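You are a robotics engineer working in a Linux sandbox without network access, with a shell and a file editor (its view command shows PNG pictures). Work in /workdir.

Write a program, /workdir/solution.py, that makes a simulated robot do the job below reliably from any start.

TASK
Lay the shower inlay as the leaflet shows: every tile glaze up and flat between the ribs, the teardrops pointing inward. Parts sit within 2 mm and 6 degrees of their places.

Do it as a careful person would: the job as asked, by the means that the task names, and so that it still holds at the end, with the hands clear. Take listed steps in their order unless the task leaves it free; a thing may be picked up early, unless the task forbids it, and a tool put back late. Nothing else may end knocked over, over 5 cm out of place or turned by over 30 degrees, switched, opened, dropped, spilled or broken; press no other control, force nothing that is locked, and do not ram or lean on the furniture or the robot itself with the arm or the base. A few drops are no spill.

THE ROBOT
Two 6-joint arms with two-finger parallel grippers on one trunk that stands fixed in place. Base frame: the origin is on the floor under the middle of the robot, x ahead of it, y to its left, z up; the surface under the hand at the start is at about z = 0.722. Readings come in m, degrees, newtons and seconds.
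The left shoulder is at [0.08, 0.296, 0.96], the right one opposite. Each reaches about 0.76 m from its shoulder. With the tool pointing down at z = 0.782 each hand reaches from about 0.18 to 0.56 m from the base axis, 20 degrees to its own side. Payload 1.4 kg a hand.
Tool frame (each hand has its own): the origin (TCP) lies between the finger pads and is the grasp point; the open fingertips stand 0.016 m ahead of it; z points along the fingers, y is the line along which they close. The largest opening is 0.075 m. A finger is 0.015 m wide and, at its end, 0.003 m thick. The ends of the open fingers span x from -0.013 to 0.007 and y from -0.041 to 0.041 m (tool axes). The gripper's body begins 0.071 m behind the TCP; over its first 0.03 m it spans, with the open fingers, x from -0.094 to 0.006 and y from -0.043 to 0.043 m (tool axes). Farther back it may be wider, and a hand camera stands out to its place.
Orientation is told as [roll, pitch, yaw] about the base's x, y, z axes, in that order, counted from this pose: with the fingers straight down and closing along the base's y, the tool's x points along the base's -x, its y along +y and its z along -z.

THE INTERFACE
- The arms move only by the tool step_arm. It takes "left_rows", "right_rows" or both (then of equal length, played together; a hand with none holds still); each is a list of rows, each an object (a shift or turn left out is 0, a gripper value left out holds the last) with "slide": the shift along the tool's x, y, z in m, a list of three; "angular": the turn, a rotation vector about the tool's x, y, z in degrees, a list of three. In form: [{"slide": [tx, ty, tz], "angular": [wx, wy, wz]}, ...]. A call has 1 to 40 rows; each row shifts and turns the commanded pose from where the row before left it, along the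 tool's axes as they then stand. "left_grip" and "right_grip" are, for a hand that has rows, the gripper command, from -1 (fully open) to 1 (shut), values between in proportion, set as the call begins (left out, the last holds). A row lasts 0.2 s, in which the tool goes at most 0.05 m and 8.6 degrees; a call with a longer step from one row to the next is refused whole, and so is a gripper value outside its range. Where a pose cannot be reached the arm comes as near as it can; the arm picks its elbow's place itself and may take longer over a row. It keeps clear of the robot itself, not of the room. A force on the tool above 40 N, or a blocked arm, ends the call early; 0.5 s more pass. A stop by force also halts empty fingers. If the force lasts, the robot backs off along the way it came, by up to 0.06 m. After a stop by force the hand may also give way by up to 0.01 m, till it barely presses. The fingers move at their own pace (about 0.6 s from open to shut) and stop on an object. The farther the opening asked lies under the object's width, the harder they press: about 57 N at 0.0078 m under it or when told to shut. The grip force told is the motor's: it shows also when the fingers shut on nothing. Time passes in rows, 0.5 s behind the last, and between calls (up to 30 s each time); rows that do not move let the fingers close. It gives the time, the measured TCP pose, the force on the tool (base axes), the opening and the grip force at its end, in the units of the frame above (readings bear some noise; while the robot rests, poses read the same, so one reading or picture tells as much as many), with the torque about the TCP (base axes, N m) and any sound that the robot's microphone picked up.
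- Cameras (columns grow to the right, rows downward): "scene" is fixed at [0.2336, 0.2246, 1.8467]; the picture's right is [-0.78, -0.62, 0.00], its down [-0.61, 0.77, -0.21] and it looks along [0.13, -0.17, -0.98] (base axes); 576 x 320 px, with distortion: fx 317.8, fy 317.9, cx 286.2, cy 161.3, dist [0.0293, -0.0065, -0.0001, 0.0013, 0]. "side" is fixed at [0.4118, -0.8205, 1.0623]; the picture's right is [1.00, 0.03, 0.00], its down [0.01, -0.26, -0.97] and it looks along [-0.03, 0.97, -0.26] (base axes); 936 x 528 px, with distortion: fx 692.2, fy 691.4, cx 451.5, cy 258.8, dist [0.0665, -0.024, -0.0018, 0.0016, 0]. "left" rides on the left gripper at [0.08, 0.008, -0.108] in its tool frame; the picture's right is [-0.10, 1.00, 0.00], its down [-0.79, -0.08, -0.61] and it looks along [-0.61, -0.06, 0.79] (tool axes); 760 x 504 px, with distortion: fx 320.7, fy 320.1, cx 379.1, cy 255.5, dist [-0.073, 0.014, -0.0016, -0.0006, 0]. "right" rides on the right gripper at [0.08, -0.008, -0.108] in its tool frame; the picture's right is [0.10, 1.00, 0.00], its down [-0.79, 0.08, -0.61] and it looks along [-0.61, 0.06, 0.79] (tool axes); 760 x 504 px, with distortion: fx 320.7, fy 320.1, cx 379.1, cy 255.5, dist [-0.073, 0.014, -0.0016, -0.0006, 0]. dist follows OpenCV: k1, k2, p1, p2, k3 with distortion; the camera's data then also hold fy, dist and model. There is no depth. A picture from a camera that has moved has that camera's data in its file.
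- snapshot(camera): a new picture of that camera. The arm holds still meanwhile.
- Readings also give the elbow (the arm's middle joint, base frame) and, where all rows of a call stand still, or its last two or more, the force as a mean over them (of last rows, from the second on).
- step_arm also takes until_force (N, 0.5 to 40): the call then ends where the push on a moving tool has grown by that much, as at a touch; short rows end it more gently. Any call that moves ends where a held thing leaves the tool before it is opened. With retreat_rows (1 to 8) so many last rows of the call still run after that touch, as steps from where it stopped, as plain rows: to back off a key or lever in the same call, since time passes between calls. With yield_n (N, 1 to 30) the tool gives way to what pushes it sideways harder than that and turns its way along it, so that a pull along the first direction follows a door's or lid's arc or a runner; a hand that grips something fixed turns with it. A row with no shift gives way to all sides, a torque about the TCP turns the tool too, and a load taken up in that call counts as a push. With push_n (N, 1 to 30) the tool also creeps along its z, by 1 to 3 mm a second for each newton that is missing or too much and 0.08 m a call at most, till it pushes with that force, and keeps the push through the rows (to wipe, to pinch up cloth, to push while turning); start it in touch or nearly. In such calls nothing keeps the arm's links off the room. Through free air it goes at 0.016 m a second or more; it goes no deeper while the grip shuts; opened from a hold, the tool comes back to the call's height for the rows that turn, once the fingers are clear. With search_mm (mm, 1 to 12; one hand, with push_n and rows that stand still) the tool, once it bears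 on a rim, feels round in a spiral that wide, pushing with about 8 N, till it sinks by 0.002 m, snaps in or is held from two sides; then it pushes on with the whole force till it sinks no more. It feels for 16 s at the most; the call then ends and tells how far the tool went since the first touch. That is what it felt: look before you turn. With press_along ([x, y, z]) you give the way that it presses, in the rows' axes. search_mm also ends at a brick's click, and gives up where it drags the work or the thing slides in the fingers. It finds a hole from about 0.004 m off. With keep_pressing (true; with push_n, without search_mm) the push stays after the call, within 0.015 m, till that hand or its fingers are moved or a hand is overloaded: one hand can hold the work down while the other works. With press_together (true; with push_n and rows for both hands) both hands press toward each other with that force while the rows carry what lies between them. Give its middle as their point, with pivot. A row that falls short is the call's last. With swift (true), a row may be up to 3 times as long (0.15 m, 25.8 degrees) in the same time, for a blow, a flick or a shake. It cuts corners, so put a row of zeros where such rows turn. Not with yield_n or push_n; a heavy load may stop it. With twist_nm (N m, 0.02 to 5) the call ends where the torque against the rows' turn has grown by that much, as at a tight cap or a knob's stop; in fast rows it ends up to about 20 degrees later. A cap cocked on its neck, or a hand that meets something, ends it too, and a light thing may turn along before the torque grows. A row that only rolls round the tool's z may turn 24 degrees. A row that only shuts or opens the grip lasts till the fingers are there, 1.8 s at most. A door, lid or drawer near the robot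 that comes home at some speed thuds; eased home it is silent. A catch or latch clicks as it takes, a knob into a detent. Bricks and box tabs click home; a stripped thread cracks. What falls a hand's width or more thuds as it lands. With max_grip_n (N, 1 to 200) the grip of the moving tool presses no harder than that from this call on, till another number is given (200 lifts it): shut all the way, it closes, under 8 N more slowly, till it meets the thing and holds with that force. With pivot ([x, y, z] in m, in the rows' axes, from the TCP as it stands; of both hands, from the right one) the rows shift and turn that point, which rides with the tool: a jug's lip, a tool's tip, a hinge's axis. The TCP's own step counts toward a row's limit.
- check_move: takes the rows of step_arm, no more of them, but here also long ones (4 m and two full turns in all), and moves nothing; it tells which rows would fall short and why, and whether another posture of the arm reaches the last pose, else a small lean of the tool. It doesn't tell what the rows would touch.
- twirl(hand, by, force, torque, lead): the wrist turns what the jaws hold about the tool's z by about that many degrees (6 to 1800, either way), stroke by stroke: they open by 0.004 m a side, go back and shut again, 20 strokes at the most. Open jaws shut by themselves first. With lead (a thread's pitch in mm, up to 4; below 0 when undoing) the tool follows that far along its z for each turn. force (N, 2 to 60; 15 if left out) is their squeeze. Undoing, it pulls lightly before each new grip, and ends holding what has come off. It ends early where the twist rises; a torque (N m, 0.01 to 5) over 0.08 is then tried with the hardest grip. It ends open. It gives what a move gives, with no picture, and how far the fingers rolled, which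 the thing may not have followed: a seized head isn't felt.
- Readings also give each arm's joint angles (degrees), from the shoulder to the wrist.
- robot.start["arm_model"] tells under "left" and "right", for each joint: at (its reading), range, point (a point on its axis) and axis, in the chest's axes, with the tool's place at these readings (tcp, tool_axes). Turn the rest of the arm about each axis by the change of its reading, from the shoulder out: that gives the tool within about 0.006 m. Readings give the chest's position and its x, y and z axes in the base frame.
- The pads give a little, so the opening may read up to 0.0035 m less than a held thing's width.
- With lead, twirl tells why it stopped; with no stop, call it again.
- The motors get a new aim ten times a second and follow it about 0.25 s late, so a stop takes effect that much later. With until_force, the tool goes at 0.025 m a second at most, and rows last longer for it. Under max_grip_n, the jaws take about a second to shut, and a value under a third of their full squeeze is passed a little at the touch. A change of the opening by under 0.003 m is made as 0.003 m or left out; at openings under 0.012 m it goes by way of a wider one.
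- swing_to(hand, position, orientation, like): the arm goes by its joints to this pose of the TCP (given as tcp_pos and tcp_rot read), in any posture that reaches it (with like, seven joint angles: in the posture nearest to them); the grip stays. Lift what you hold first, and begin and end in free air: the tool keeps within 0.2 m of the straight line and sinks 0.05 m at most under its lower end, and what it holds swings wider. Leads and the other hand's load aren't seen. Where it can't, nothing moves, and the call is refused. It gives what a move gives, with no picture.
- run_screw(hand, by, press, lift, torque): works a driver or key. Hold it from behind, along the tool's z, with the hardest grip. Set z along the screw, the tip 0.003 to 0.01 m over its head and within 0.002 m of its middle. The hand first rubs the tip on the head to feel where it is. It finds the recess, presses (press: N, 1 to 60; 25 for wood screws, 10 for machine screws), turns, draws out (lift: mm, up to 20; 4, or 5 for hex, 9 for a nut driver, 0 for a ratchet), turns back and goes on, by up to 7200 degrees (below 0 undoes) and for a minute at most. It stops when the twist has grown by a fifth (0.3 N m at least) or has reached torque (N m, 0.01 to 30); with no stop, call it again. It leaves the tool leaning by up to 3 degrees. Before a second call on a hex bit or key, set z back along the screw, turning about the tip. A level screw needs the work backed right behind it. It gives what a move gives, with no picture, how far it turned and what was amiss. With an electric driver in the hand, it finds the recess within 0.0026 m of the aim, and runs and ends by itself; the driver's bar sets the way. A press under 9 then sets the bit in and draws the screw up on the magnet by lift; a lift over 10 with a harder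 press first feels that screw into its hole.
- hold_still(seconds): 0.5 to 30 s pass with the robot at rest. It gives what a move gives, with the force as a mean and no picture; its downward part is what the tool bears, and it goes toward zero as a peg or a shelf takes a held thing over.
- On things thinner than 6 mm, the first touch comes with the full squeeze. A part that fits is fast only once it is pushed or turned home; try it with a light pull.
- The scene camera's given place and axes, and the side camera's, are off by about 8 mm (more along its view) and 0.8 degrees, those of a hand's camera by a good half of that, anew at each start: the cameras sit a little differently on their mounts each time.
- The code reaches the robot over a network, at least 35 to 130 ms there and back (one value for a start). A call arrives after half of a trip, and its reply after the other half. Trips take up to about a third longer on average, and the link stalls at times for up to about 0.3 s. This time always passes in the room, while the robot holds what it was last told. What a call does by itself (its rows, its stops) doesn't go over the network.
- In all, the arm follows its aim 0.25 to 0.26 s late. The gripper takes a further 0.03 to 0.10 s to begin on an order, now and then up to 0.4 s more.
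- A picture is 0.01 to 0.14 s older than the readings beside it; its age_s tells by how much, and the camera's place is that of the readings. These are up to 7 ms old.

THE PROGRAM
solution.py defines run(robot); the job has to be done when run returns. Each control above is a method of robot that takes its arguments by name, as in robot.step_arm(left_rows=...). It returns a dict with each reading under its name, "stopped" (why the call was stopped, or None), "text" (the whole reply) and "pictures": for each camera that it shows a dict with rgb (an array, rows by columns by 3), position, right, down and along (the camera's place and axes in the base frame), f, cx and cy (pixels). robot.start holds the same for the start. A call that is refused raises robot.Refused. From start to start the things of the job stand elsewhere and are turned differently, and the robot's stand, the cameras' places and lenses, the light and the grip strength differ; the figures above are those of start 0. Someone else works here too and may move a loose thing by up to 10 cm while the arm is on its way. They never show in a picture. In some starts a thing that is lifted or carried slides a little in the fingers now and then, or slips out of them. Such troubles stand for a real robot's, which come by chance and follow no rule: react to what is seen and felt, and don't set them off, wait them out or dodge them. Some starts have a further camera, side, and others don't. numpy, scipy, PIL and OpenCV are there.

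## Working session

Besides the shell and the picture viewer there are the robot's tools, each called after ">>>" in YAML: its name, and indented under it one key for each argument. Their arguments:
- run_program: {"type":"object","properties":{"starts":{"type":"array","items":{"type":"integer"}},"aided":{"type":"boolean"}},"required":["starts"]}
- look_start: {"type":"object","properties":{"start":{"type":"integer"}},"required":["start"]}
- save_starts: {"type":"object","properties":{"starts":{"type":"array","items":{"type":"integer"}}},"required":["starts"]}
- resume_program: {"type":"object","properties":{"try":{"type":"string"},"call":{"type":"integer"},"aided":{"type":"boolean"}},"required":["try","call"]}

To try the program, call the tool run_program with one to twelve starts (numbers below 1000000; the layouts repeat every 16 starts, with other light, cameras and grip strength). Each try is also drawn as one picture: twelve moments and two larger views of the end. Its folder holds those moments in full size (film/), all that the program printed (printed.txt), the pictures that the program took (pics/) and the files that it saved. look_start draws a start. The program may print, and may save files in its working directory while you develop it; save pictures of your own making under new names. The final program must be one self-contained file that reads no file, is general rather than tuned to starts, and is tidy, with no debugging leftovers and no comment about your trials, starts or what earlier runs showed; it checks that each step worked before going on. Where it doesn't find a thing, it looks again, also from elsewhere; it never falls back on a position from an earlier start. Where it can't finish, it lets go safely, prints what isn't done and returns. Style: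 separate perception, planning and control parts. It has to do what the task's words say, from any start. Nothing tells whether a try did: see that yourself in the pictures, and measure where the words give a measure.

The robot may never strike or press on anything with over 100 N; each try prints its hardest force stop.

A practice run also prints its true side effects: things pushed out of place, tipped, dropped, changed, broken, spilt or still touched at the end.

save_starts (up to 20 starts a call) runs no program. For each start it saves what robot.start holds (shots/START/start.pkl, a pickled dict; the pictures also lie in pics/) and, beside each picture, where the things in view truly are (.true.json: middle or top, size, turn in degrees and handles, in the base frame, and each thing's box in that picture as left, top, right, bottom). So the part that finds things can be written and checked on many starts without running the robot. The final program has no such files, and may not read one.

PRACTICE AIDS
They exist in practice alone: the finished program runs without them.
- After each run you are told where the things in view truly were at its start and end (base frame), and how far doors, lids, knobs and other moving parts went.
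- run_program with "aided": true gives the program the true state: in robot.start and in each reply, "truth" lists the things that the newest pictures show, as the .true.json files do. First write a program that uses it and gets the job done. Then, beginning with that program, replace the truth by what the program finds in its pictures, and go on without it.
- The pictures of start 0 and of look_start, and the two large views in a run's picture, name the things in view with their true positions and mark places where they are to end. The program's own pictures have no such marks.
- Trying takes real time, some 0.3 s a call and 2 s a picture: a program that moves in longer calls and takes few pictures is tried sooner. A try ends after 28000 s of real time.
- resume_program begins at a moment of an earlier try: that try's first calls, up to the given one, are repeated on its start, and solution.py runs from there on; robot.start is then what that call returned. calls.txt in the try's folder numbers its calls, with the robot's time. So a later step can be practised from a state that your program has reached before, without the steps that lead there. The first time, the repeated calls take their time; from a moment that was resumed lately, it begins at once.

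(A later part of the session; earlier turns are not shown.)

```bash
cd /workdir && cat src/45_world.py src/50_kinematics.py src/60_paths.py
```

```text
# ======================================================================================
# Perception: what is known of the table
# ======================================================================================

class Slot:
    """A place in the tray, the kind of tile that the leaflet puts there, and the tile that it has.

    Its state is "empty", "unsure" (not looked at since the tile was touched), "perched" (the
    tile rests on a rib) or "seated".
    """

    def __init__(self, kind, u, v, turn=0.0):
        self.kind, self.local = kind, flat(u, v, 0, turn)
        self.tile, self.state = None, "empty"
        self.nudges = self.failures = 0

    def __str__(self):
        return "{} tile at ({:.0f}, {:.0f}) mm in the tray".format(self.kind, *self.local[:2, 3] / MM)


def leaflet_steps():
    signs = list(itertools.product((1, -1), repeat=2))
    return [
        [Slot("green", s * CHANNEL, 0, 90 * DEG) for s in (1, -1)],
        [Slot("red", 0, s * PITCH / 2) for s in (1, -1)],
        [Slot("white", 0, s * 1.5 * PITCH) for s in (1, -1)]
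        + [Slot("white", s * PITCH, t * PITCH / 2) for s, t in signs],
        [Slot("blue", s * PITCH, t * 1.5 * PITCH, np.arctan2(-t, -s)) for s, t in signs],
        [Slot("black", s * PITCH / 2, t * PITCH, 45 * DEG) for s, t in signs]
        + [Slot("yellow", s * PITCH / 2, 0, 45 * DEG) for s in (1, -1)],
    ]


def share_in_view(view, tile):
    points = side_points(tile.shape, 8)[1::2].reshape(-1, 2)
    points = np.r_[points, points * 0.5]
    return face_tints(view, tile, points)[1].mean()


def sight_range(view, points):
    """The camera's distance from points, counted longer for a slanting sight."""
    sight = view.camera()[:3, 3] - points
    return norm(sight) ** 2 / np.maximum(sight[..., 2], 0.01)


def on_the_table(where):
    return flat(*where[:2, 3], TABLE, angles_of(where)[0])


def overlap(one, other):
    return gap_between(one.footprint(), other.footprint()) < -3 * MM


def agree(bodies):
    """Whether a fair part of these bodies' edges was found in the picture."""
    found = sum(body.score * body.seen for body in bodies)
    return found > max(12, 0.4 * sum(body.seen for body in bodies))


class World:
    """The tray, its slots and the loose tiles, kept up to date from the hands' pictures."""

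    LAID = spread(0.2, 0.5, 0.45, 0.15)
    LOOSE = spread(0.15, 2, 3, 0.15)
    ASTRAY = spread(1, 2, 2, 0.6)
    HELD = np.array([0.2 * DEG, 0.4 * DEG, 0.3 * DEG, 2 * MM, 0.3 * MM, 0.4 * MM])
    SLID = HELD * [2, 5, 1, 1.5, 1, 3]
    CELLS = np.array([(x, y, TABLE) for x in np.arange(0.2, 0.8, 0.04) for y in np.arange(-0.6, 0.61, 0.04)])
    NUDGES = 4

    def __init__(self):
        self.tray, self.loose, self.mirages = None, [], []
        self.handled = set()
        self.steps = leaflet_steps()
        self.slots = [slot for step in self.steps for slot in step]
        self.doubt = np.zeros(len(self.CELLS))

    def having(self, state):
        return [slot for slot in self.slots if slot.state == state]

    def missing(self):
        """The kinds of which fewer tiles are known than slots are left."""
        wanted = Counter(slot.kind for slot in self.having("empty"))
        return set(wanted - Counter(tile.kind for tile in self.loose))

    def stray(self):
        """The topmost of the wanted tiles that lie on the tray or on something else, or None."""
        kinds = [slot.kind for slot in self.having("empty")]
        strays = [tile for tile in self.loose if tile.kind in kinds and not tile.on_table()]
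        return max(strays, key=Tile.top, default=None)

    def farthest(self):
        """The table is free of other things up to this far ahead."""
        return 0.56 if self.tray is None else self.tray.pose[0, 3] + 0.22

    def expect(self, slot):
        """Note that a tile should now sit in this slot."""
        slot.tile, slot.state = Tile(slot.kind, self.place_of(slot)), "unsure"

    def judge(self, slot, seating):
        """Note what the pictures have shown of a slot."""
        tile, turn = seating.likeliest(), seating.wrong_turn()
        seated = tile is seating.seated[0]
        if seating.is_there() and not turn and (seated or slot.nudges < self.NUDGES):
            slot.tile, slot.state = tile, "seated" if seated else "perched"
            return
        slot.tile, slot.state = None, "empty"
        slot.failures += 1
        if seating.is_there():
            self.loose.append(tile.twin(tile.pose @ flat(0, 0, 0, turn)))
        else:
            self.suspect(tile.middle(), 0.05, 5)

    def _add_stray(self, tile):
        """A tile that has only just missed a slot of its kind is perched there; any other is loose."""
        period = 2 * np.pi / (1 if tile.kind == "blue" else SYMMETRY[tile.shape])
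        for slot in self.having("empty"):
            offset = invert(self.place_of(slot)) @ tile.pose
            turn = angles_of(offset)[0]
            miss = norm(offset[:2, 3]) + abs(wrap(turn, period)) * tile.length / 2
            if slot.kind == tile.kind and miss < 8 * MM and slot.nudges < self.NUDGES and not tile.fallen:
                slot.tile = tile.twin(tile.pose @ flat(0, 0, 0, wrap(turn, period) - turn))
                slot.state = "perched"
                return
        self.loose.append(tile)

    def suspect(self, point, radius, weight=1.0):
        """Note that a tile may lie near this point."""
        self.doubt += weight * np.exp(-0.5 * (norm((self.CELLS - point)[:, :2]) / radius) ** 2)

    def least_known(self):
        """The point round which a missing tile most likely lies; asking again gives another."""
        nearness = np.exp(-0.5 * (norm(self.CELLS[:, None] - self.CELLS) / 0.07) ** 2)
        self.doubt *= np.abs(self.CELLS[:, 0] - self.tray.pose[0, 3] - 0.05) < 0.21
        best = (nearness @ self.doubt).argmax()
        self.doubt *= 1 - 0.5 * nearness[best]
        return self.CELLS[best]

    def place_of(self, slot):
        return self.tray.pose @ slot.local

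    def laid(self):
        return [slot.tile for slot in self.slots if slot.tile]

    def bodies(self):
        return [self.tray] + self.laid() + self.loose

    def find_tray(self, hand):
        """Fix the hand's pose by the tray; its first sighting sets the frame for both hands.

        The ribs repeat, so a pose's merit is the count of edge points found less those missed.
        """
        view = hand.view()
        start, covariance = view.hand, view.covariance

        def attempt(guess, reaches):
            tray = self.tray or Body(TRAY_MODEL, flat(*guess[:2, 3], FLOOR, angles_of(guess)[0]))
            turn = angles_of(invert(guess) @ tray.pose)[0]
            guess = guess @ flat(0, 0, 0, turn - wrap(turn, np.pi))
            view.hand, view.covariance = tray.pose @ invert(guess) @ start, covariance
            fit(view, [tray], reaches=reaches)
            return tray.seen * (2 * tray.score - 1), start @ invert(view.hand) @ tray.pose

        def best(guesses, reaches):
            return max((attempt(guess, reaches) for guess in guesses), key=lambda result: result[0])

        _, seen = best(guess_trays(view), (12, 10, 8, 6, 4, 2.5))
        lattice = itertools.product((-PITCH, 0, PITCH), repeat=2)
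        merit, seen = best([seen @ shift(u, v) for u, v in lattice], (3, 2))
        if merit < 480:
            return False
        if self.tray is None:
            self.tray = Body(TRAY_MODEL, flat(*seen[:2, 3], FLOOR, angles_of(seen)[0]))
            self.suspect(seen[:3, 3], 0.3)
        attempt(seen, (3, 2))
        hand.calibration.learn(view)
        return True

    def look(self, hand, search=False):
        """Take a picture, and fit the hand, its load and the loose tiles to it."""
        view = hand.view()
        twins = self._locate(view, hand, (7, 5, 3, 2))
        if not view.sure or view.surprise > 40:
            hand.wait()
            view = hand.view()
            twins = self._locate(view, hand, (7, 5, 3, 2))
        if not view.sure:
            twins = self._locate(view, hand, (16, 12, 9, 6, 4, 2.5))
        if view.sure:
            hand.calibration.learn(view)
        if hand.load:
            self._follow_load(view, hand)
        for tile, twin in twins.items():
            tile.score = twin.score * view.sure * (twin.seen >= 8)
            if tile.score > 0.7 and sight_range(view, tile.middle()) < max(tile.range, 0.3):
                tile.pose = on_the_table(twin.pose) if tile.on_table() else twin.pose
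                tile.range = sight_range(view, tile.middle())
        if search:
            self._take_in(view, twins)
        return view

    def _locate(self, view, hand, reaches):
        """Fit the hand to the known things; gives the loose tiles in view with their fitted twins."""
        view.hand, view.covariance = forecast, covariance = hand.where(), hand.calibration.uncertainty()
        marks = [Body(TRAY_MODEL, self.tray.pose)]
        marks += [slot.tile.twin(spread=self.LAID if slot.state == "seated" else self.ASTRAY)
                  for slot in self.slots if slot.tile and share_in_view(view, slot.tile) > 0]
        twins = {tile: tile.twin(spread=self.LOOSE if tile.on_table() else self.ASTRAY)
                 for tile in self.loose if share_in_view(view, tile) > 0.2}
        view.bodies = bodies = marks + list(twins.values())
        if hand.load:
            hand.load.pose = view.hand @ hand.grip
        fit(view, bodies + [hand.load] * bool(hand.load), reaches=reaches)
        view.sure = agree(bodies)
        view.on_tray = view.sure and agree(marks)
        if not view.sure:
            view.hand, view.covariance = forecast, covariance
        change = twist_between(forecast, view.hand)
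        view.surprise = change @ np.linalg.solve(covariance, change)
        return twins

    def _follow_load(self, view, hand):
        """Measure how a tile sits in the fingers: at the first look, and again if it has slid."""
        best, bonus = hand.load, 0.12 if hand.grip_seen else -1
        best.pose = view.hand @ hand.grip
        trials = [(0, self.HELD)] + [(slide * MM, self.SLID) for slide in (0, 4, -4, 9, -9)]
        for slide, deviation in trials:
            if best.score + bonus > 0.87:
                break
            twin = self._fit_load(view, best.twin(view.hand @ shift(slide) @ hand.grip, deviation))
            if twin.seen >= 8 and twin.score > best.score + bonus:
                best, bonus = twin, 0.12 * (deviation is self.HELD)
        slide = slide_to_end(view, best) if best.shape == "strip" else None
        if slide and 2 * MM < abs(slide) < 30 * MM:
            best = self._fit_load(view, best.twin(best.pose @ shift(slide), self.HELD))
        hand.load.pose, hand.load.score = best.pose, best.score
        hand.grip, hand.grip_seen = invert(view.hand) @ best.pose, True

    def _fit_load(self, view, tile):
        tile.in_hand = True
        fit(view, [tile], self.bodies(), reaches=(4, 3, 2, 2), hold_camera=True)
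        return tile

    def _take_in(self, view, twins):
        """Drop the tiles that have left their places, and add or renew those that the view shows."""
        shows = [view.is_free(view.pixels_of(self.CELLS + [x, y, 0])) for x, y in circle(0.03, 4)]
        quality = np.clip((0.62 - sight_range(view, self.CELLS)) / 0.25, 0, 1)
        self.doubt *= 1 - 0.85 * np.all(shows, axis=0) * quality
        for tile, twin in twins.items():
            covered = tile.on_table() and (self.missing() & self.handled or self._under_stray(tile))
            if (tile.score < 0.45 and share_in_view(view, tile) > 0.7
                    and sight_range(view, tile.middle()) < 0.5 and not covered):
                self.lose(tile)
                view.bodies.remove(twin)
        for new in find_tiles(view, self.tray):
            new.pose = on_the_table(new.pose)
            new.range = sight_range(view, new.middle()) / max(share_in_view(view, new), 0.1)
            rivals = [tile for tile in self.loose if overlap(tile, new)]
            if all(new.range < 1.2 * tile.range and tile.on_table() for tile in rivals) and self._real(new):
                self.loose = [tile for tile in self.loose if tile not in rivals] + [new]
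                view.bodies = [body for body in view.bodies if body not in map(twins.get, rivals)] + [new]
        for kind in self.missing() & self.handled if view.sure else ():
            stray = find_stray(view, kind)
            if stray and self._real(stray):
                self._add_stray(stray)

    def _under_stray(self, tile):
        return any(overlap(tile, other) for other in self.loose if not other.on_table())

    def _real(self, tile):
        """Whether a find is neither the tape along the table's edge nor where the fingers met nothing."""
        on_edge = tile.shape == "strip" and tile.footprint()[:, 0].max() < self.tray.pose[0, 3] - 0.12
        return not on_edge and all(norm(tile.middle() - point) > 8 * MM for point in self.mirages)

    def lose(self, tile):
        self.loose = [other for other in self.loose if other is not tile]
        self.suspect(tile.middle(), 0.07, 2)

    def nearest(self, tile, within):
        """The loose tile of the same kind that now lies where this one was, or None."""
        alike = [(norm(other.middle() - tile.middle()), k) for k, other in enumerate(self.loose)
                 if other.kind == tile.kind]
        return self.loose[min(alike)[1]] if alike and min(alike)[0] < within else None

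    def obstacles(self, but=None):
        """Outlines and top heights of what stands on the table."""
        parts = [(TRAY_OUTLINE, RIDGE)] + [(outline, RIM) for outline in BARS + TRIANGLES]
        return ([(carry_outline(self.tray.pose, outline), FLOOR + height) for outline, height in parts]
                + [(tile.footprint(), tile.top()) for tile in self.loose + self.laid() if tile is not but])


# ======================================================================================
# Planning: the arm's kinematics and its errors
# ======================================================================================

HAND_IN_TOOL = pose(np.diag([-1.0, 1, -1]), (5 * MM, 0, 15.9 * MM))
BEAM = np.array([0.16, 0.428, 0.855])


class Arm:
    """Closed-form kinematics of one arm, for the hand's poses as the robot reads them."""

    LOW = np.array([-140, -80, 12, -86, -80, -116]) * DEG
    HIGH = np.array([140, 112, 157, 86, 80, 116]) * DEG
    BEND = 13.76 * DEG

    def __init__(self, start, side):
        model = start["arm_model"][side]
        points, axes = np.array(model["point"]), np.array(model["tool_axes"])
        self.base = points[0] * [1, 1, 0] + start["chest position"]
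        self.offset = norm((points[1] - points[0])[:2])
        wrist = points[6] + axes[2] * ((points[5] - points[6]) @ axes[2])
        self.links = norm(np.diff([points[1], points[3], points[4], wrist], axis=0))
        self.wrist = apply(invert(HAND_IN_TOOL), axes @ (wrist - model["tcp"]))

    def _plane(self, hands):
        """The arm's heading, and in its plane the hand's turn, its pitch and the forearm's end."""
        turn, last = hands[..., :3, :3], self.links[2]
        wrist = hands[..., :3, 3] + turn @ self.wrist - self.base
        heading = np.arctan2(wrist[..., 1], wrist[..., 0])
        turn = attitude(-heading) @ turn
        pitch = np.arctan2(-turn[..., 0, 2], -turn[..., 2, 2]) % (2 * np.pi)
        out = norm(wrist[..., :2]) - self.offset - last * np.sin(pitch)
        return heading, turn, pitch, out, wrist[..., 2] - last * np.cos(pitch)

    def stretch(self, hands):
        """By how far a pose lies beyond the straight arm."""
        return np.hypot(*self._plane(hands)[3:]) - self.links[:2].sum()

    def joints(self, hands):
        """Heading, shoulder, elbow, and the wrist's pitch, sway and roll."""
        upper, fore, _ = self.links
        heading, turn, pitch, out, up = self._plane(hands)
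        cosine = (out ** 2 + up ** 2 - upper ** 2 - fore ** 2) / (2 * upper * fore)
        elbow = np.arccos(np.clip(cosine, -1, 1))
        shoulder = np.arctan2(out, up) - np.arctan2(fore * np.sin(elbow), upper + fore * np.cos(elbow))
        level = np.cos(pitch)[..., None] * turn[..., 0, :] - np.sin(pitch)[..., None] * turn[..., 2, :]
        return np.stack([heading, shoulder, elbow, pitch - shoulder - elbow - self.BEND,
                         np.arcsin(np.clip(-turn[..., 1, 2], -1, 1)),
                         np.arctan2(level[..., 1], -level[..., 0])], -1)

    def hands(self, joints):
        heading, shoulder, elbow, pitch, sway, roll = np.moveaxis(joints, -1, 0)
        angles = np.stack([shoulder, shoulder + elbow, shoulder + elbow + pitch + self.BEND], -1)
        out, up = self.offset + np.sin(angles) @ self.links, np.cos(angles) @ self.links
        wrist = self.base + np.stack([out * np.cos(heading), out * np.sin(heading), up], -1)
        turn = attitude(heading, np.pi - angles[..., 2]) @ attitude(0.0, 0.0, sway) @ attitude(roll)
        return pose(turn, wrist - turn @ self.wrist)

    def nearest(self, hands, margin=0.0, bend=0.0):
        """The poses that come of keeping every joint this far from its limits, and the elbow bent."""
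        joints = self.joints(hands)
        low, high = self.LOW + margin, self.HIGH - margin
        low = np.where(np.arange(6) == 2, np.maximum(low, bend), low)
        joints += (np.clip(joints, low, high) - joints)[..., 2:3] * [0, -0.5, 1, -0.5, 0, 0]
        return self.hands(np.clip(joints, low, high))

    def margin(self, hands):
        """How far the tightest joint is from its limit; below zero the pose is out of reach."""
        joints = self.joints(hands)
        return np.minimum(joints - self.LOW, self.HIGH - joints).min(-1)

    def error_basis(self, hands):
        """How each error of the arm twists the hand, and each error's usual size.

        The errors are the base's and the hand's misplacement and, for each joint, an offset,
        a sag under gravity, a wave over its turn and its play. The last twelve are short-lived.
        """
        joints = self.joints(hands)
        heading, shoulder, elbow, pitch = np.moveaxis(joints[..., :4], -1, 0)
        tip, turn = hands[..., :3, 3], hands[..., :3, :3]
        facing = attitude(heading)
        out, side, up = np.moveaxis(facing, -1, 0)

        def along(angle):
            return out * np.sin(angle)[..., None] + up * np.cos(angle)[..., None]

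        def hinge(axis, point):
            return np.concatenate([axis, np.cross(axis, tip - point)], -1)

        def slide(axis):
            return np.concatenate([0 * axis, axis], -1)

        last = shoulder + elbow + pitch + self.BEND
        points = [self.base + 0 * tip, self.base + self.offset * out]
        for length, angle in zip(self.links, (shoulder, shoulder + elbow, last)):
            points.append(points[-1] + length * along(angle))
        points.append(points[-1])
        axes = [up, side, side, side, along(last + np.pi / 2), turn[..., 2]]
        hinges = [hinge(axis, point) for axis, point in zip(axes, points)]
        masses = [(1.3, (points[1] + points[2]) / 2), (1.0, (points[2] + points[3]) / 2),
                  (0.85, (points[3] + points[4]) / 2), (0.7, tip + turn @ [0.035, 0, 0.105])]
        world = [axis + 0 * tip for axis in np.eye(3)]
        columns = [(hinge(axis, self.base), size) for axis, size in zip(world, (0.008, 0.008, 0.03))]
        columns += [(slide(axis), size) for axis, size in zip(world, (0.02, 0.02, 0.004))]
        for axis in np.moveaxis(turn, -1, 0):
            columns += [(hinge(axis, tip), 0.006), (slide(axis), 0.0015)]
        for k, (twist, size) in enumerate(zip(hinges, (0.02, 0.02, 0.02, 0.045, 0.035, 0.035))):
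            columns += [(twist, size)] + [(twist * wave(joints[..., k, None]), 0.008)
                                          for wave in (np.sin, np.cos)]
            if 0 < k < 5:
                load = sum(9.8 * mass * np.cross(centre - points[k], axes[k])[..., 2]
                           for mass, centre in masses[k - 1:])
                columns.append((twist * load[..., None], 0.003 if k < 3 else 0.01))
        columns += zip(hinges, np.array([0.1, 0.04, 0.05, 0.08, 0.08, 0.12]) * DEG)
        columns += [(hinge(axis, tip), 0.1 * DEG) for axis in world]
        columns += [(slide(axis), 0.45 * MM) for axis in world]
        return np.stack([twist for twist, _ in columns], -1), np.array([size for _, size in columns])


class Calibration:
    """A Kalman filter that learns where the hand truly is for a pose that the robot reads."""

    def __init__(self, arm, reading):
        self.arm, self.reading = arm, reading
        self.sizes = arm.error_basis(reading)[1]
        self.errors = np.zeros(len(self.sizes))
        self.covariance = np.diag(self.sizes ** 2)

    def moved(self, reading):
        travel = np.abs(self.arm.joints(reading) - self.arm.joints(self.reading))
        distance = norm(twist_between(self.reading, reading) * [0.15, 0.15, 0.15, 1, 1, 1])
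        kept = np.ones(len(self.errors))
        kept[-12:-6] = np.exp(-travel / (0.6 * DEG) - distance / 0.05)
        kept[-6:] = 0.97 * np.exp(-distance / 0.08)
        self.errors *= kept
        self.covariance = self.covariance * np.outer(kept, kept) + np.diag((1 - kept ** 2) * self.sizes ** 2)
        self.reading = reading

    def _twists(self, readings):
        return self.arm.error_basis(readings)[0] @ self.errors

    def true(self, reading):
        return displace(reading, self._twists(reading))

    def uncertainty(self):
        basis = self.arm.error_basis(self.reading)[0]
        return basis @ self.covariance @ basis.T

    def to_read(self, hands):
        """The poses to ask for so that the hand truly comes to these."""
        readings = hands
        for _ in range(2):
            twists = self._twists(readings)
            back = Rotation.from_rotvec(-twists[..., :3].reshape(-1, 3)).as_matrix()
            readings = pose(back.reshape(hands.shape[:-2] + (3, 3)) @ hands[..., :3, :3],
                            hands[..., :3, 3] - twists[..., 3:])
        return readings

    def learn(self, view):
        """Take in a view's fitted pose, whose fit began from this filter's forecast."""
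        basis = self.arm.error_basis(self.reading)[0]
        forecast = basis @ self.covariance @ basis.T
        gain = self.covariance @ basis.T @ np.linalg.inv(forecast)
        self.errors += gain @ (twist_between(self.reading, view.hand) - basis @ self.errors)
        self.covariance -= gain @ (forecast - view.covariance) @ gain.T
        self.covariance = (self.covariance + self.covariance.T) / 2


# ======================================================================================
# Planning: ways and viewpoints
# ======================================================================================

def polar(hand, where):
    """A pose as heading, distance and height of the fingertips, and yaw, lean and roll."""
    out = where[:2, 3] - hand.arm.base[:2]
    heading = np.arctan2(out[1], out[0])
    yaw, lean, roll = angles_of(where)
    return np.array([heading, norm(out), where[2, 3], wrap(yaw - heading), lean, roll])


def from_polar(hand, values):
    heading, distance, height, yaw, lean, roll = np.moveaxis(np.asarray(values), -1, 0)
    x, y = hand.arm.base[:2]
    position = np.stack([x + distance * np.cos(heading), y + distance * np.sin(heading), height], -1)
    return pose(attitude(heading + yaw, lean, roll), position)


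def route(hand, start, end, pace):
    """Poses to ask for on a way round the shoulder, drawn in where the arm would not reach."""
    first, last = polar(hand, start), polar(hand, end)
    part = np.linspace(0, 1, 41)[:, None]
    path = hand.calibration.to_read(from_polar(hand, first + part * (last - first)))
    room = trunk_clearance(path)
    path[:, 0, 3] += np.maximum(np.minimum(np.interp(part[:, 0], (0, 1), room[[0, -1]]), 0.02) - room, 0)
    margins = np.clip(hand.arm.margin(path[[0, -1]]), 0, 6 * DEG)
    bulge = 25 * DEG * np.sin(np.pi * part) * min(norm((end - start)[:2, 3]) / 0.2, 1)
    bend = np.minimum(np.interp(part, (0, 1), hand.arm.joints(path[[0, -1]])[:, 2]) + bulge, 45 * DEG)
    path = hand.arm.nearest(path, np.interp(part, (0, 1), margins), bend)
    steps = np.array([twist_between(*pair) for pair in zip(path, path[1:])])
    swing = np.abs(np.diff(hand.arm.joints(path)[:, :4], axis=0)).max(1)
    rows = np.max([norm(steps[:, 3:]) / pace, norm(steps[:, :3]) / (7.5 * DEG), swing / (5 * DEG)], axis=0)
    length = np.r_[0, np.cumsum(rows)]
    count = int(1.5 * length[-1]) + 2
    time = np.arange(1, count + 1) / count
    index = np.interp(time * time * (3 - 2 * time) * length[-1], length, np.arange(41))
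    whole = np.minimum(index.astype(int), 39)
    return [displace(path[k], steps[k] * (i - k)) for i, k in zip(index, whole)]


def viewpoint(hand, point, distance, yaw, lean, farthest):
    """A pose within reach, near this yaw and lean, that shows the point clear of the fingers."""
    options = np.array(list(itertools.product(
        np.arange(-180, 180, 15), np.arange(-20, 51, 10), np.arange(-30, 31, 10)))) * DEG
    turns = attitude(yaw + options[:, 0], *options[:, 1:].T)
    gaze = np.array([np.sin(15 * DEG), 0, -np.cos(15 * DEG)])
    hands = pose(turns, point - turns @ (hand.mount[:3, 3] + distance * gaze))
    hands[:, 0, 3] -= np.maximum(jut(hands) - farthest, 0)
    sights = point - (hands @ hand.mount)[:, :3, 3]
    slant, astray = (np.arccos(np.minimum((unit(sights) * way).sum(1), 1)) for way in ((0, 0, -1), turns @ gaze))
    readings = hand.calibration.to_read(hands)
    cost = slant + astray + 0.25 * np.abs(options[:, 0]) + 0.8 * np.abs(options[:, 1] - lean)
    cost += 30 * np.maximum(8 * DEG - hand.arm.margin(readings), 0)
    cost += 100 * np.maximum(TABLE + 0.05 - hands[:, 2, 3], 0)
    cost += 100 * np.maximum(0.015 - trunk_clearance(readings), 0)
    return hands[cost.argmin()]


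def trunk_clearance(readings):
    """How far the balls round the gripper and its camera stay from the beam that bears the arms."""
    balls = np.array([[-79, 0, 137, 26], [28, 0, 78, 70], [83, 34, 77, 34], [83, -34, 77, 34]]) * MM
    centres = balls[:, :3] @ readings[..., :3, :3].swapaxes(-1, -2) + readings[..., None, :3, 3]
    beyond = np.abs(centres) - BEAM
    return (norm(np.maximum(beyond, 0)) + np.minimum(beyond.max(-1), 0) - balls[:, 3]).min(-1)


def hand_points(opening):
    """Points on the outside of the fingers, and on the lower corners of the body and camera."""
    finger = np.array([[-1.3, 2.7, 0], [0, 0, 0], [6.5, 3, 2.5], [13, 0, 5], [13, 3.5, 5],
                       [-1.3, 4.4, 10], [8, 4.4, 10], [17.5, 4.4, 10], [17.5, 0, 10],
                       [-1.3, 6, 20], [12, 6, 20], [26.5, 6, 20], [-1.3, 7.6, 29],
                       [34.5, 7.6, 29], [49.5, 14, 46], [-1.5, 23, 66]]) * MM + [0, opening / 2, 0]
    body = np.array([[-1, 43, 85], [50, 43, 85], [99, 43, 85], [99, 0, 85],
                     [-92, 25, 108], [-92, 0, 108]]) * MM
    half = np.r_[finger, body]
    return np.r_[half, half * [1, -1, 1]]


def clearance(hands, points, obstacles):
    """The least distance, roughly, from these points of each hand to the table or an obstacle."""
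    points = points @ hands[..., :3, :3].swapaxes(-1, -2) + hands[..., None, :3, 3]
    least = points[..., 2] - TABLE + MM
    low = least < 0.06
    near, gaps = points[low], least[low]
    first, last = near[:, :2].min(0, initial=9) - 0.01, near[:, :2].max(0, initial=-9) + 0.01
    for outline, top in obstacles:
        if (outline.max(0) > first).all() and (outline.min(0) < last).all():
            gaps = np.minimum(gaps, np.maximum(-depth_inside(outline, near[:, :2]), near[:, 2] - top))
    least[low] = gaps
    return least.min(-1)


def jut(hands):
    """How far ahead the gripper comes, measured along the slope of the leaflet behind the tiles."""
    parts = np.array([[0, 0, 0], [99, 43, 85], [99, -43, 85], [0, 43, 85], [0, -43, 85], [-92, 0, 108]]) * MM
    points = parts @ hands[..., :3, :3].swapaxes(-1, -2) + hands[..., None, :3, 3]
    return (points[..., 0] - 0.55 * (points[..., 2] - TABLE)).max(-1)
```

```bash
cd /workdir && cat src/65_plans.py
```

```text
# ======================================================================================
# Planning: grasps, transfers and drags
# ======================================================================================

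DEPTHS = {"octagon": 5 * MM, "dot": 5 * MM, "strip": 6.5 * MM}
RELEASE = 5 * MM
LOWEST = 6 * MM
STRIP_ROLLS = np.array([0, 4, -4, 8, -8, 12, -12, 16, -16]) * DEG
# A fallen strip is let go tilted past its balance; this is its pose then, from the upright one.
RIGHTING = (shift(0, SIZES["strip"][1] / 2, MM) @ pose(attitude(0.0, 0.0, 57 * DEG))
            @ shift(0, SIZES["strip"][2] / 2))


def grasp_pose(shape, face, lean, offset, roll, opening, depth):
    """The hand in the tile's frame, with the part of the pads that touches centred on it."""
    _, width, height = SIZES[shape]
    bearing = depth * (1 / np.tan(max(21 * DEG + lean, 21 * DEG)) - np.tan(lean)) / 3
    bearing += 2 * MM * max(-lean / (21 * DEG), 0)
    sine, cosine = abs(np.sin(roll)), np.cos(roll)
    wanted = depth * (1 - cosine) + width / 2 * sine
    possible = (height - depth - (opening / 2 + 3 * MM) * sine - 1.2 * MM) / cosine
    middle = flat(0, 0, 0, face * 2 * np.pi / SYMMETRY[shape]) @ shift(-offset - bearing, 0, height - depth)
    return middle @ pose(attitude(0.0, 0.0, roll)) @ pose(attitude(0.0, lean), (0, 0, -min(wanted, possible)))


class Grasps:
    """The ways to take a tile of one shape, by style, face and hold.

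    The hold (lean and offset) lasts till the tile is set down. The style (roll, opening and
    depth) matters only for taking it, as the tile turns flush with the pads.
    """

    def __init__(self, shape):
        width, depth = SIZES[shape][1], DEPTHS[shape]
        if shape == "strip":
            offsets = np.array([45, 60, 75, 90]) * MM
            styles = [(roll * DEG, width + play * MM, depth, (roll / 14) ** 2 + (13 - play) / 10)
                      for roll in (0, 8, -8, 15, -15, 21, -21, 26, -26) for play in (13, 9)]
        else:
            offsets = [0.0]
            styles = [(0.0, width + play * MM, part * depth, (13 - play) / 12 + 5 * (1 - part))
                      for play in (13, 7) for part in (1, 0.65)]
        holds = list(itertools.product(np.arange(-15, 41, 5) * DEG, offsets))
        self.poses = np.array([[[grasp_pose(shape, face, *hold, *style[:3]) for hold in holds]
                                for face in range(SYMMETRY[shape])] for style in styles])
        self.openings, self.style_costs = np.array(styles).T[[1, 3]]
        best, breadth = np.array((-5, 16) if shape == "strip" else (-12, 35)) * DEG
        self.hold_costs = np.array([((lean - best) / breadth) ** 2 + (offset / 0.08) ** 4
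                                    for lean, offset in holds])


GRASPS = {shape: Grasps(shape) for shape in SIZES}


def settled_grip(hand_pose, tile, grasp):
    """The tile's pose in the hand once the pads have centred it and turned it flush."""
    face = attitude(angles_of(grasp)[0])[:, 1]
    grip = invert(hand_pose) @ tile.pose
    normal = grip[:3, :3] @ face
    spot = grasp[:3, 3] - face * (grasp[:3, 3] @ face)
    edges = apply(grip, [[*(spot + side * face * tile.width / 2)[:2], tile.height] for side in (-1, 1)])
    turn = Rotation.from_rotvec(np.cross(normal, (0, 1, 0)) / np.sqrt(normal[1])).as_matrix()
    grip = about(edges[edges[:, 2].argmin()], pose(turn)) @ grip
    grip[1, 3] = 0
    return grip


class Stage:
    """A pose on a tile's way down, and how near a point of the tile has to come to its place.

    The limits are in millimetres along, across, below and above, and in degrees of tilt and yaw.
    A stage may begin with a push that brings the tile home against the rim.
    """

    def __init__(self, where, limits, point=(0, 0, 0), push=None):
        self.pose, self.point, self.push = where, shift(*point), push
        self.limits = np.array(limits) * [MM, MM, MM, MM, DEG, DEG]

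    def correction(self, where, slack):
        """The change of pose that brings a tile nearer, or None if it is near enough."""
        here, limits = where @ self.point, self.limits * slack
        error = twist_between(here, self.pose @ self.point)
        axes = attitude(angles_of(self.pose)[0])
        miss = error[3:] @ axes
        if self.push is not None and abs(miss[0]) < limits[0]:
            miss[0] = 0
        tilt, level = norm(error[:2]), -limits[3] < miss[2] < limits[2]
        if level and norm(miss[:2] / limits[:2]) < 1 and tilt < limits[4] and abs(error[2]) < limits[5]:
            return None
        error[:2] *= tilt > 0.55 * self.limits[4]
        error[3:] = axes @ (miss * [1, 1, not level])
        error *= np.where(np.abs(error) > np.repeat((DEG, 2 * MM), 3), 0.95, 0.7)
        return displace(here, error) @ invert(here)


def strip_stages(hand, goal, tray):
    """A strip's near end dips into the channel and slides home; then the strip comes level."""
    end = np.sign(invert(hand.grip)[0, 3])
    inward = np.sign((invert(goal) @ tray.pose)[1, 3])
    rolled = goal @ pose(attitude(0.0, 0.0, STRIP_ROLLS))
    margins = hand.margin(raised(rolled, 0.02) @ invert(hand.grip))
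    roll = STRIP_ROLLS[np.argmax(np.minimum(margins, 7 * DEG))]
    tip = (end * hand.load.length / 2, 0, 0)

    def stage(height, back, aside, pitch, limits, push=None):
        turn = about(tip, pose(attitude(0.0, -end * pitch * DEG) @ attitude(0.0, 0.0, roll)))
        lift = height * MM + hand.load.width / 2 * abs(np.sin(roll))
        push = None if push is None else end * push * MM * goal[:3, 0]
        return Stage(goal @ shift(-end * back * MM, inward * aside * MM, lift) @ turn, limits, tip, push)

    return [stage(13, 4, 0.6, 4, (2, 1.0, 1.5, 3, 1.4, 0.4)),
            stage(3, 4, 0.2, 4, (3, 1.3, 2, 1.5, 1.4, 0.4)),
            stage(3, -0.7, 0, 3.5, (1.5, 1.3, 2.5, 2, 1.6, 0.35), push=9),
            stage(1.2, -0.7, 0, 0, (2, 1.3, 1.5, 1.4, 1.2, 0.5), push=0)]


def descent(hand, plan, world):
    """The stages by which the tile in a hand comes down to where it is let go."""
    tile, goal = hand.load, plan.goal
    if plan.slot is None:
        return [Stage(raised(goal, 1.5 * MM), (4, 4, 1.5, 1.5, 2.5, 4))]
    if tile.shape == "strip":
        return strip_stages(hand, goal, world.tray)
    heights = np.arange(LOWEST, 13 * MM, 0.25 * MM)
    hands = np.array([raised(goal, height) for height in heights]) @ invert(hand.grip)
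    gaps = clearance(hands, hand_points(tile.width + RELEASE), world.obstacles())
    height = heights[np.argmax(np.minimum(gaps, 1.5 * MM))]
    return [Stage(raised(goal, 14 * MM), (1.5, 1.5, 2.5, 4, 1.8, 2)),
            Stage(raised(goal, height), (0.55, 0.55, 1.2, 2, 1.8, 1.2))]


def drag_spot(tile, along, direction):
    """Where to press on a tile. A strip that is drawn sideways tips unless its back edge is hooked."""
    heading = direction @ tile.pose[:2, :2]
    if tile.shape != "strip":
        return np.r_[heading * tile.width / 4, tile.height]
    hooked = abs(heading[1]) > 0.3
    return np.array([along, -np.sign(heading[1]) * hooked * (tile.width / 2 + 3 * MM), tile.height])


def dragged(tile, spot, step):
    """Where a tile comes when a fingertip that rests at a spot on it takes a small step."""
    arm = tile.pose[:2, :2] @ spot[:2]
    turn = (arm[0] * step[1] - arm[1] * step[0]) / ((tile.length / 3.7) ** 2 + arm @ arm)
    return tile.twin(shift(*step) @ about(apply(tile.pose, spot), flat(0, 0, 0, turn)) @ tile.pose)


class Transfer:
    """A hand takes a tile by a grasp and sets it down at a goal, in a slot or on the table."""

    def __init__(self, cost=np.inf, hand=None, tile=None, grasp=None, opening=None, goal=None):
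        self.cost, self.hand, self.tile = cost, hand, tile
        self.grasp, self.opening, self.goal = grasp, opening, goal
        self.slot = self.end = None


class Drag:
    """A hand presses its shut fingertips on a tile and draws it along a way."""

    def __init__(self, cost=np.inf, hand=None, tile=None, contact=None, way=None):
        self.cost, self.hand, self.tile = cost, hand, tile
        self.contact, self.way, self.press = contact, way, 4 * MM
        self.slot, self.end = None, tile


def cheapest(plans):
    return min(plans, key=lambda plan: plan.cost, default=Transfer())


class Planner:
    """Chooses the next tile, the hand and the way, for the world as it is now."""

    EASY = 4.0
    DETOUR = 1.5

    def __init__(self, world, hands):
        self.world, self.hands = world, hands
        self.random = np.random.default_rng(0)
        self.whim = 0.0

    def choose(self, slots):
        """The next thing to do toward filling these slots; its cost is infinite if there is none."""
        for slot in self.world.having("perched"):
            plan = self.nudge(slot)
            if np.isfinite(plan.cost):
                return plan
        stray, kinds = self.world.stray(), [slot.kind for slot in slots if slot.state == "empty"]
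        tiles = [stray] if stray else [tile for tile in self.world.loose if tile.kind in kinds]
        slots = [slot for slot in self.world.having("empty") if slot.kind in [tile.kind for tile in tiles]]
        if not slots:
            return Transfer()
        places = [self.places(slot.kind, self.world.place_of(slot), stray) for slot in slots]
        table = [[self.transfer(tile, picks, *place)
                  if tile.kind == slot.kind and tile.kind in kinds and not tile.fallen
                  else Transfer() for slot, place in zip(slots, places)]
                 for tile, picks in zip(tiles, map(self.picks, tiles))]
        costs = np.array([[min(plan.cost, 50 + 50 * (tile.kind != slot.kind))
                           + 0.3 * norm(tile.middle() - self.world.place_of(slot)[:3, 3])
                           + 10 * min(slot.failures, 3)
                           for slot, plan in zip(slots, row)] for tile, row in zip(tiles, table)])
        pairs = sorted(zip(*linear_sum_assignment(costs)), key=lambda pair: costs[pair])
        for i, j in pairs:
            plan = table[i][j]
            plan.slot = slots[j]
            if plan.cost > self.EASY and tiles[i].kind == slots[j].kind:
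                plan = cheapest([plan, self.drag(tiles[i], places[j]), self.restage(tiles[i], places[j])])
            if np.isfinite(plan.cost):
                return plan
        return self.shove(stray) if stray else self.make_room(tiles[pairs[0][0]])

    def pose_costs(self, hand, hands, opening, obstacles, room):
        """What it costs to work at each pose: infinite out of reach or too near an obstacle."""
        costs = np.full(hands.shape[:-2], np.inf)
        chance = hand.arm.stretch(hands) < 0.03
        hands = hands[chance]
        if len(hands):
            readings = hand.calibration.to_read(hands)
            margin = np.minimum(hand.arm.margin(readings), hand.arm.margin(raised(readings, 0.04)) + 3 * DEG)
            gap, trunk = clearance(hands, hand_points(opening), obstacles), trunk_clearance(readings)
            cost = (np.maximum(1 - margin / (20 * DEG), 0) ** 2 * 1.5 + np.maximum(0.02 - trunk, 0) * 100
                    + np.maximum(room + 2 * MM - gap, 0) / (4 * MM)
                    + self.whim * self.random.random(len(hands)))
            fits = (margin > 3 * DEG) & (gap > room) & (trunk > 3 * MM)
            fits &= jut(hands) < np.maximum(self.world.farthest(), hands[:, 0, 3] + 0.03)
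            costs[chance] = np.where(fits, cost, np.inf)
        return costs

    def picks(self, tile, but=None):
        """For each hand, by face and hold: the cost and the style of the best way to take a tile."""
        grasps, obstacles = GRASPS[tile.shape], self.world.obstacles(but or tile)
        results = []
        for hand in self.hands:
            costs = np.empty(grasps.poses.shape[:3])
            for opening in set(grasps.openings):
                styles = grasps.openings == opening
                hands = tile.pose @ grasps.poses[styles]
                costs[styles] = self.pose_costs(hand, hands, opening, obstacles, 1.8 * MM)
            costs += grasps.style_costs[:, None, None] + norm(tile.pose[:2, 3] - hand.arm.base[:2])
            results.append((costs.min(0), costs.argmin(0)))
        return results

    def places(self, kind, goal, but=None):
        """The goal and, for each hand, by face and hold: the cost of setting a tile down there."""
        shape, in_tray = SHAPES[kind], goal[2, 3] > FLOOR - MM
        rolls = STRIP_ROLLS if shape == "strip" and in_tray else np.zeros(1)
        above = raised(goal, (LOWEST + 2 * MM) * in_tray) @ pose(attitude(0.0, 0.0, rolls))
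        hands, obstacles = above[:, None, None] @ GRASPS[shape].poses[0], self.world.obstacles(but)
        extra = (rolls[:, None, None] / (8 * DEG)) ** 2 + GRASPS[shape].hold_costs * (1 if in_tray else 0.1)
        return goal, [(self.pose_costs(hand, hands, SIZES[shape][1] + RELEASE, obstacles, MM) + extra).min(0)
                      for hand in self.hands]

    def transfer(self, tile, picks, goal, places):
        """The best way, over both hands and the turns at which the tile looks the same."""
        grasps, count, plans = GRASPS[tile.shape], SYMMETRY[tile.shape], []
        for turn in range(1 if tile.kind == "blue" or tile.fallen else count):
            turned = goal @ flat(0, 0, 0, turn * 2 * np.pi / count)
            swing = abs(angles_of(invert(tile.pose) @ turned)[0])
            for hand, (taking, styles), setting in zip(self.hands, picks, places):
                total = taking + np.roll(setting, -turn, axis=0) + 0.2 * swing
                index = np.unravel_index(total.argmin(), total.shape)
                style = styles[index]
                plans.append(Transfer(total[index], hand, tile, grasps.poses[style][index],
                                      grasps.openings[style], turned))
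        return cheapest(plans)

    def free_places(self, tile):
        """Poses on the table beside the tray where the tile would have room, the nearest first."""
        centre, others = self.world.tray.pose[:2, 3], self.world.obstacles(tile)
        offsets = itertools.product(np.arange(-0.08, 0.17, 0.03), np.arange(-0.54, 0.55, 0.03))
        for point in centre + sorted(offsets, key=lambda offset: norm(np.array(offset))):
            for yaw in np.arange(8 if tile.shape == "strip" or tile.kind == "blue" else 1) * 45 * DEG:
                there = Tile(tile.kind, flat(*point, TABLE, yaw))
                outline = there.footprint()
                if (outline[:, 0].min() > centre[0] - 0.12 and np.abs(outline[:, 1]).max() < 0.56
                        and all(gap_between(outline, other) > 0.02 for other, _ in others)):
                    yield there

    def restage(self, tile, place, away_from=None):
        """Carry a tile to a free place from which it is easier to lay."""
        picks, plans = self.picks(tile), []
        if min(costs.min() for costs, _ in picks) == np.inf:
            return Transfer()
        spots = (there for there in self.free_places(tile)
                 if away_from is None or gap_between(there.footprint(), away_from.footprint()) > 0.08)
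        for there in itertools.islice(spots, 240):
            goal = there.pose @ RIGHTING if tile.fallen else there.pose
            plan = self.transfer(tile, picks, *self.places(tile.kind, goal, tile))
            if np.isfinite(plan.cost):
                then = self.transfer(there, self.picks(there, tile), *place).cost
                plan.cost += self.DETOUR + (then if tile.on_table() and not tile.fallen else min(then, 20))
                plan.end = there
                plans.append(plan)
            if len(plans) == 40:
                break
        return cheapest(plans)

    def aside(self, hand):
        """Set the tile in a hand down on the nearest free place that the hand reaches well."""
        tile, obstacles, plans = hand.load, self.world.obstacles(), []
        turns = pose(attitude(np.arange(8 if tile.shape != "strip" else 1) * 45 * DEG))
        for there in itertools.islice(self.free_places(tile), 400):
            goals = there.pose @ turns
            hands = raised(goals, MM) @ invert(hand.grip)
            costs = self.pose_costs(hand, hands, tile.width + RELEASE, obstacles, MM)
            goal = goals[costs.argmin()]
            plans.append(Transfer(costs.min() + 3 * norm((goal - tile.pose)[:2, 3]), hand, tile, goal=goal))
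            plans[-1].end = tile.twin(goal)
        return cheapest(plans)

    def make_room(self, stuck):
        """Carry off the nearest neighbour of a tile that can be neither taken nor dragged."""
        others = [tile for tile in self.world.loose if tile is not stuck]
        for tile in sorted(others, key=lambda tile: gap_between(tile.footprint(), stuck.footprint()))[:4]:
            slots = [slot for slot in self.world.slots if slot.kind == tile.kind]
            slot = min(slots, key=lambda slot: slot.state != "empty")
            plan = self.restage(tile, self.places(tile.kind, self.world.place_of(slot)), stuck)
            if np.isfinite(plan.cost):
                return plan
        return Transfer()

    def contact(self, tile, spot, way):
        """The best drag with the fingertips at this spot of a tile, by the hand's poses alone."""
        yaws, leans, rolls = np.array(list(itertools.product(
            range(-105, 106, 15), range(-10, 31, 10), (0, 15, -15, 30, -30, 40, -40, 48, -48, 55, -55)))).T * DEG
        point, obstacles, plans = apply(tile.pose, spot), self.world.obstacles(tile), []
        for hand in self.hands:
            out = point[:2] - hand.arm.base[:2]
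            turns = attitude(np.arctan2(out[1], out[0]) + yaws, leans, rolls)
            lowest = np.outer(-np.sign(rolls), [0, 2.7 * MM, 0])
            hands = pose(turns, point - np.einsum("nij,nj->ni", turns, lowest))
            costs = (leans ** 2 + rolls ** 2) * 1.5 + 0.1 * np.abs(yaws) + norm(out)
            for there in (hands, shift(*way) @ hands):
                costs += self.pose_costs(hand, raised(there, 4 * MM), 0, obstacles, 2 * MM) / 2
            plans.append(Drag(costs.min(), hand, tile, hands[costs.argmin()], way))
        return cheapest(plans)

    def nudge(self, slot):
        """Draw a tile that has come to rest on a rib into its pocket, by a spot that has far to go."""
        tile = slot.tile
        spots = circle(0.2, 16) * [tile.length, tile.width]
        points = carry_outline(tile.pose, spots)
        ways = carry_outline(self.world.place_of(slot), spots) - points
        best = np.argmax(norm(ways) - 0.2 * ((points - tile.pose[:2, 3]) * unit(ways)).sum(1))
        plan = self.contact(tile, np.r_[spots[best], tile.height], ways[best] + 2 * MM * unit(ways[best]))
        plan.slot, plan.press = slot, (2.5 + slot.nudges) * MM
        return plan

    def shove(self, tile):
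        """Draw a tile that cannot be taken where it lies onto what it leans on."""
        plans = []
        for direction in circle(1, 12):
            spot = np.r_[-0.15 * tile.width * direction @ tile.pose[:2, :2], tile.height]
            plan = self.contact(tile, spot, 0.02 * direction)
            plan.cost += 8 * direction @ tile.pose[:2, 2] + self.random.random()
            plans.append(plan)
        return cheapest(plans)

    def shortfall(self, tile):
        """By about how far a tile lies beyond an easy grasp."""
        spots = apply(tile.pose, np.outer(np.linspace(-1, 1, 5) * (tile.length - tile.width) / 3, (1, 0, 0)))
        outs = np.array([spots[:, :2] - hand.arm.base[:2] for hand in self.hands])
        return (norm(outs) - 0.56 - 0.04 * np.abs(unit(outs) @ tile.pose[:2, 0])).min()

    def slides(self, tile, spot, direction):
        """The ways that a tile can be dragged in this direction, each with where it ends."""
        centre = self.world.tray.pose[0, 3]
        others = [(other, min(gap_between(tile.footprint(), other), 6 * MM))
                  for other, _ in self.world.obstacles(tile)]
        start, ends = tile.footprint(), []
        for count in range(1, 10):
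            tile = dragged(tile, spot, 0.01 * direction)
            outline = tile.footprint()
            if (outline[:, 0].min() < min(start[:, 0].min(), centre - 0.12)
                    or outline[:, 0].max() > max(start[:, 0].max() + 0.012, centre + 0.22)
                    or np.abs(outline[:, 1]).max() > max(np.abs(start[:, 1]).max(), 0.47)
                    or any(gap_between(outline, other) < least for other, least in others)):
                break
            ends.append((0.01 * count * direction, tile))
        return ends[::-2]

    def drag(self, tile, place):
        """Drag a tile to where it is easier to take, or at least nearer."""
        options, now = [], self.shortfall(tile)
        alongs = np.array([-100, -55, 0, 55, 100]) * MM if tile.shape == "strip" else [0]
        for along, direction in itertools.product(alongs if tile.on_table() else [], circle(1, 12)):
            spot = drag_spot(tile, along, direction)
            for way, there in self.slides(tile, spot, direction):
                if self.shortfall(there) < max(now - 8 * MM, 0):
                    options.append((self.shortfall(there), spot, way, there))
        plans = []
        for short, spot, way, there in sorted(options, key=lambda option: option[0])[:80]:
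            plan = self.contact(tile, spot, way)
            if np.isfinite(plan.cost):
                plan.end, then = there, self.transfer(there, self.picks(there, tile), *place).cost
                plan.cost = (2 * self.DETOUR + 0.3 * plan.cost + 5 * norm(way)
                             + min(then, 20 + 100 * max(short, 0)))
                plan.press += 3 * MM * (abs(spot[1]) > tile.width / 2)
                plans.append(plan)
        return cheapest(plans)

    def viewpoint(self, hand, point, distance, yaw, lean=0.0):
        return viewpoint(hand, point, distance, yaw, lean, self.world.farthest())

    def lookout(self):
        """A hand and a pose that show the part of the table that is known least."""
        point = self.world.least_known()
        hand = min(self.hands, key=lambda hand: norm(point[:2] - hand.arm.base[:2]) + 0.08 * hand.parked)
        out = point[:2] - hand.arm.base[:2]
        yaw = np.arctan2(out[1], out[0]) + self.random.uniform(-70, 70) * DEG
        distance = self.random.uniform(0.2, 0.26) if self.world.handled else 0.29
        return hand, self.viewpoint(hand, point, distance, yaw, -5 * DEG)
```

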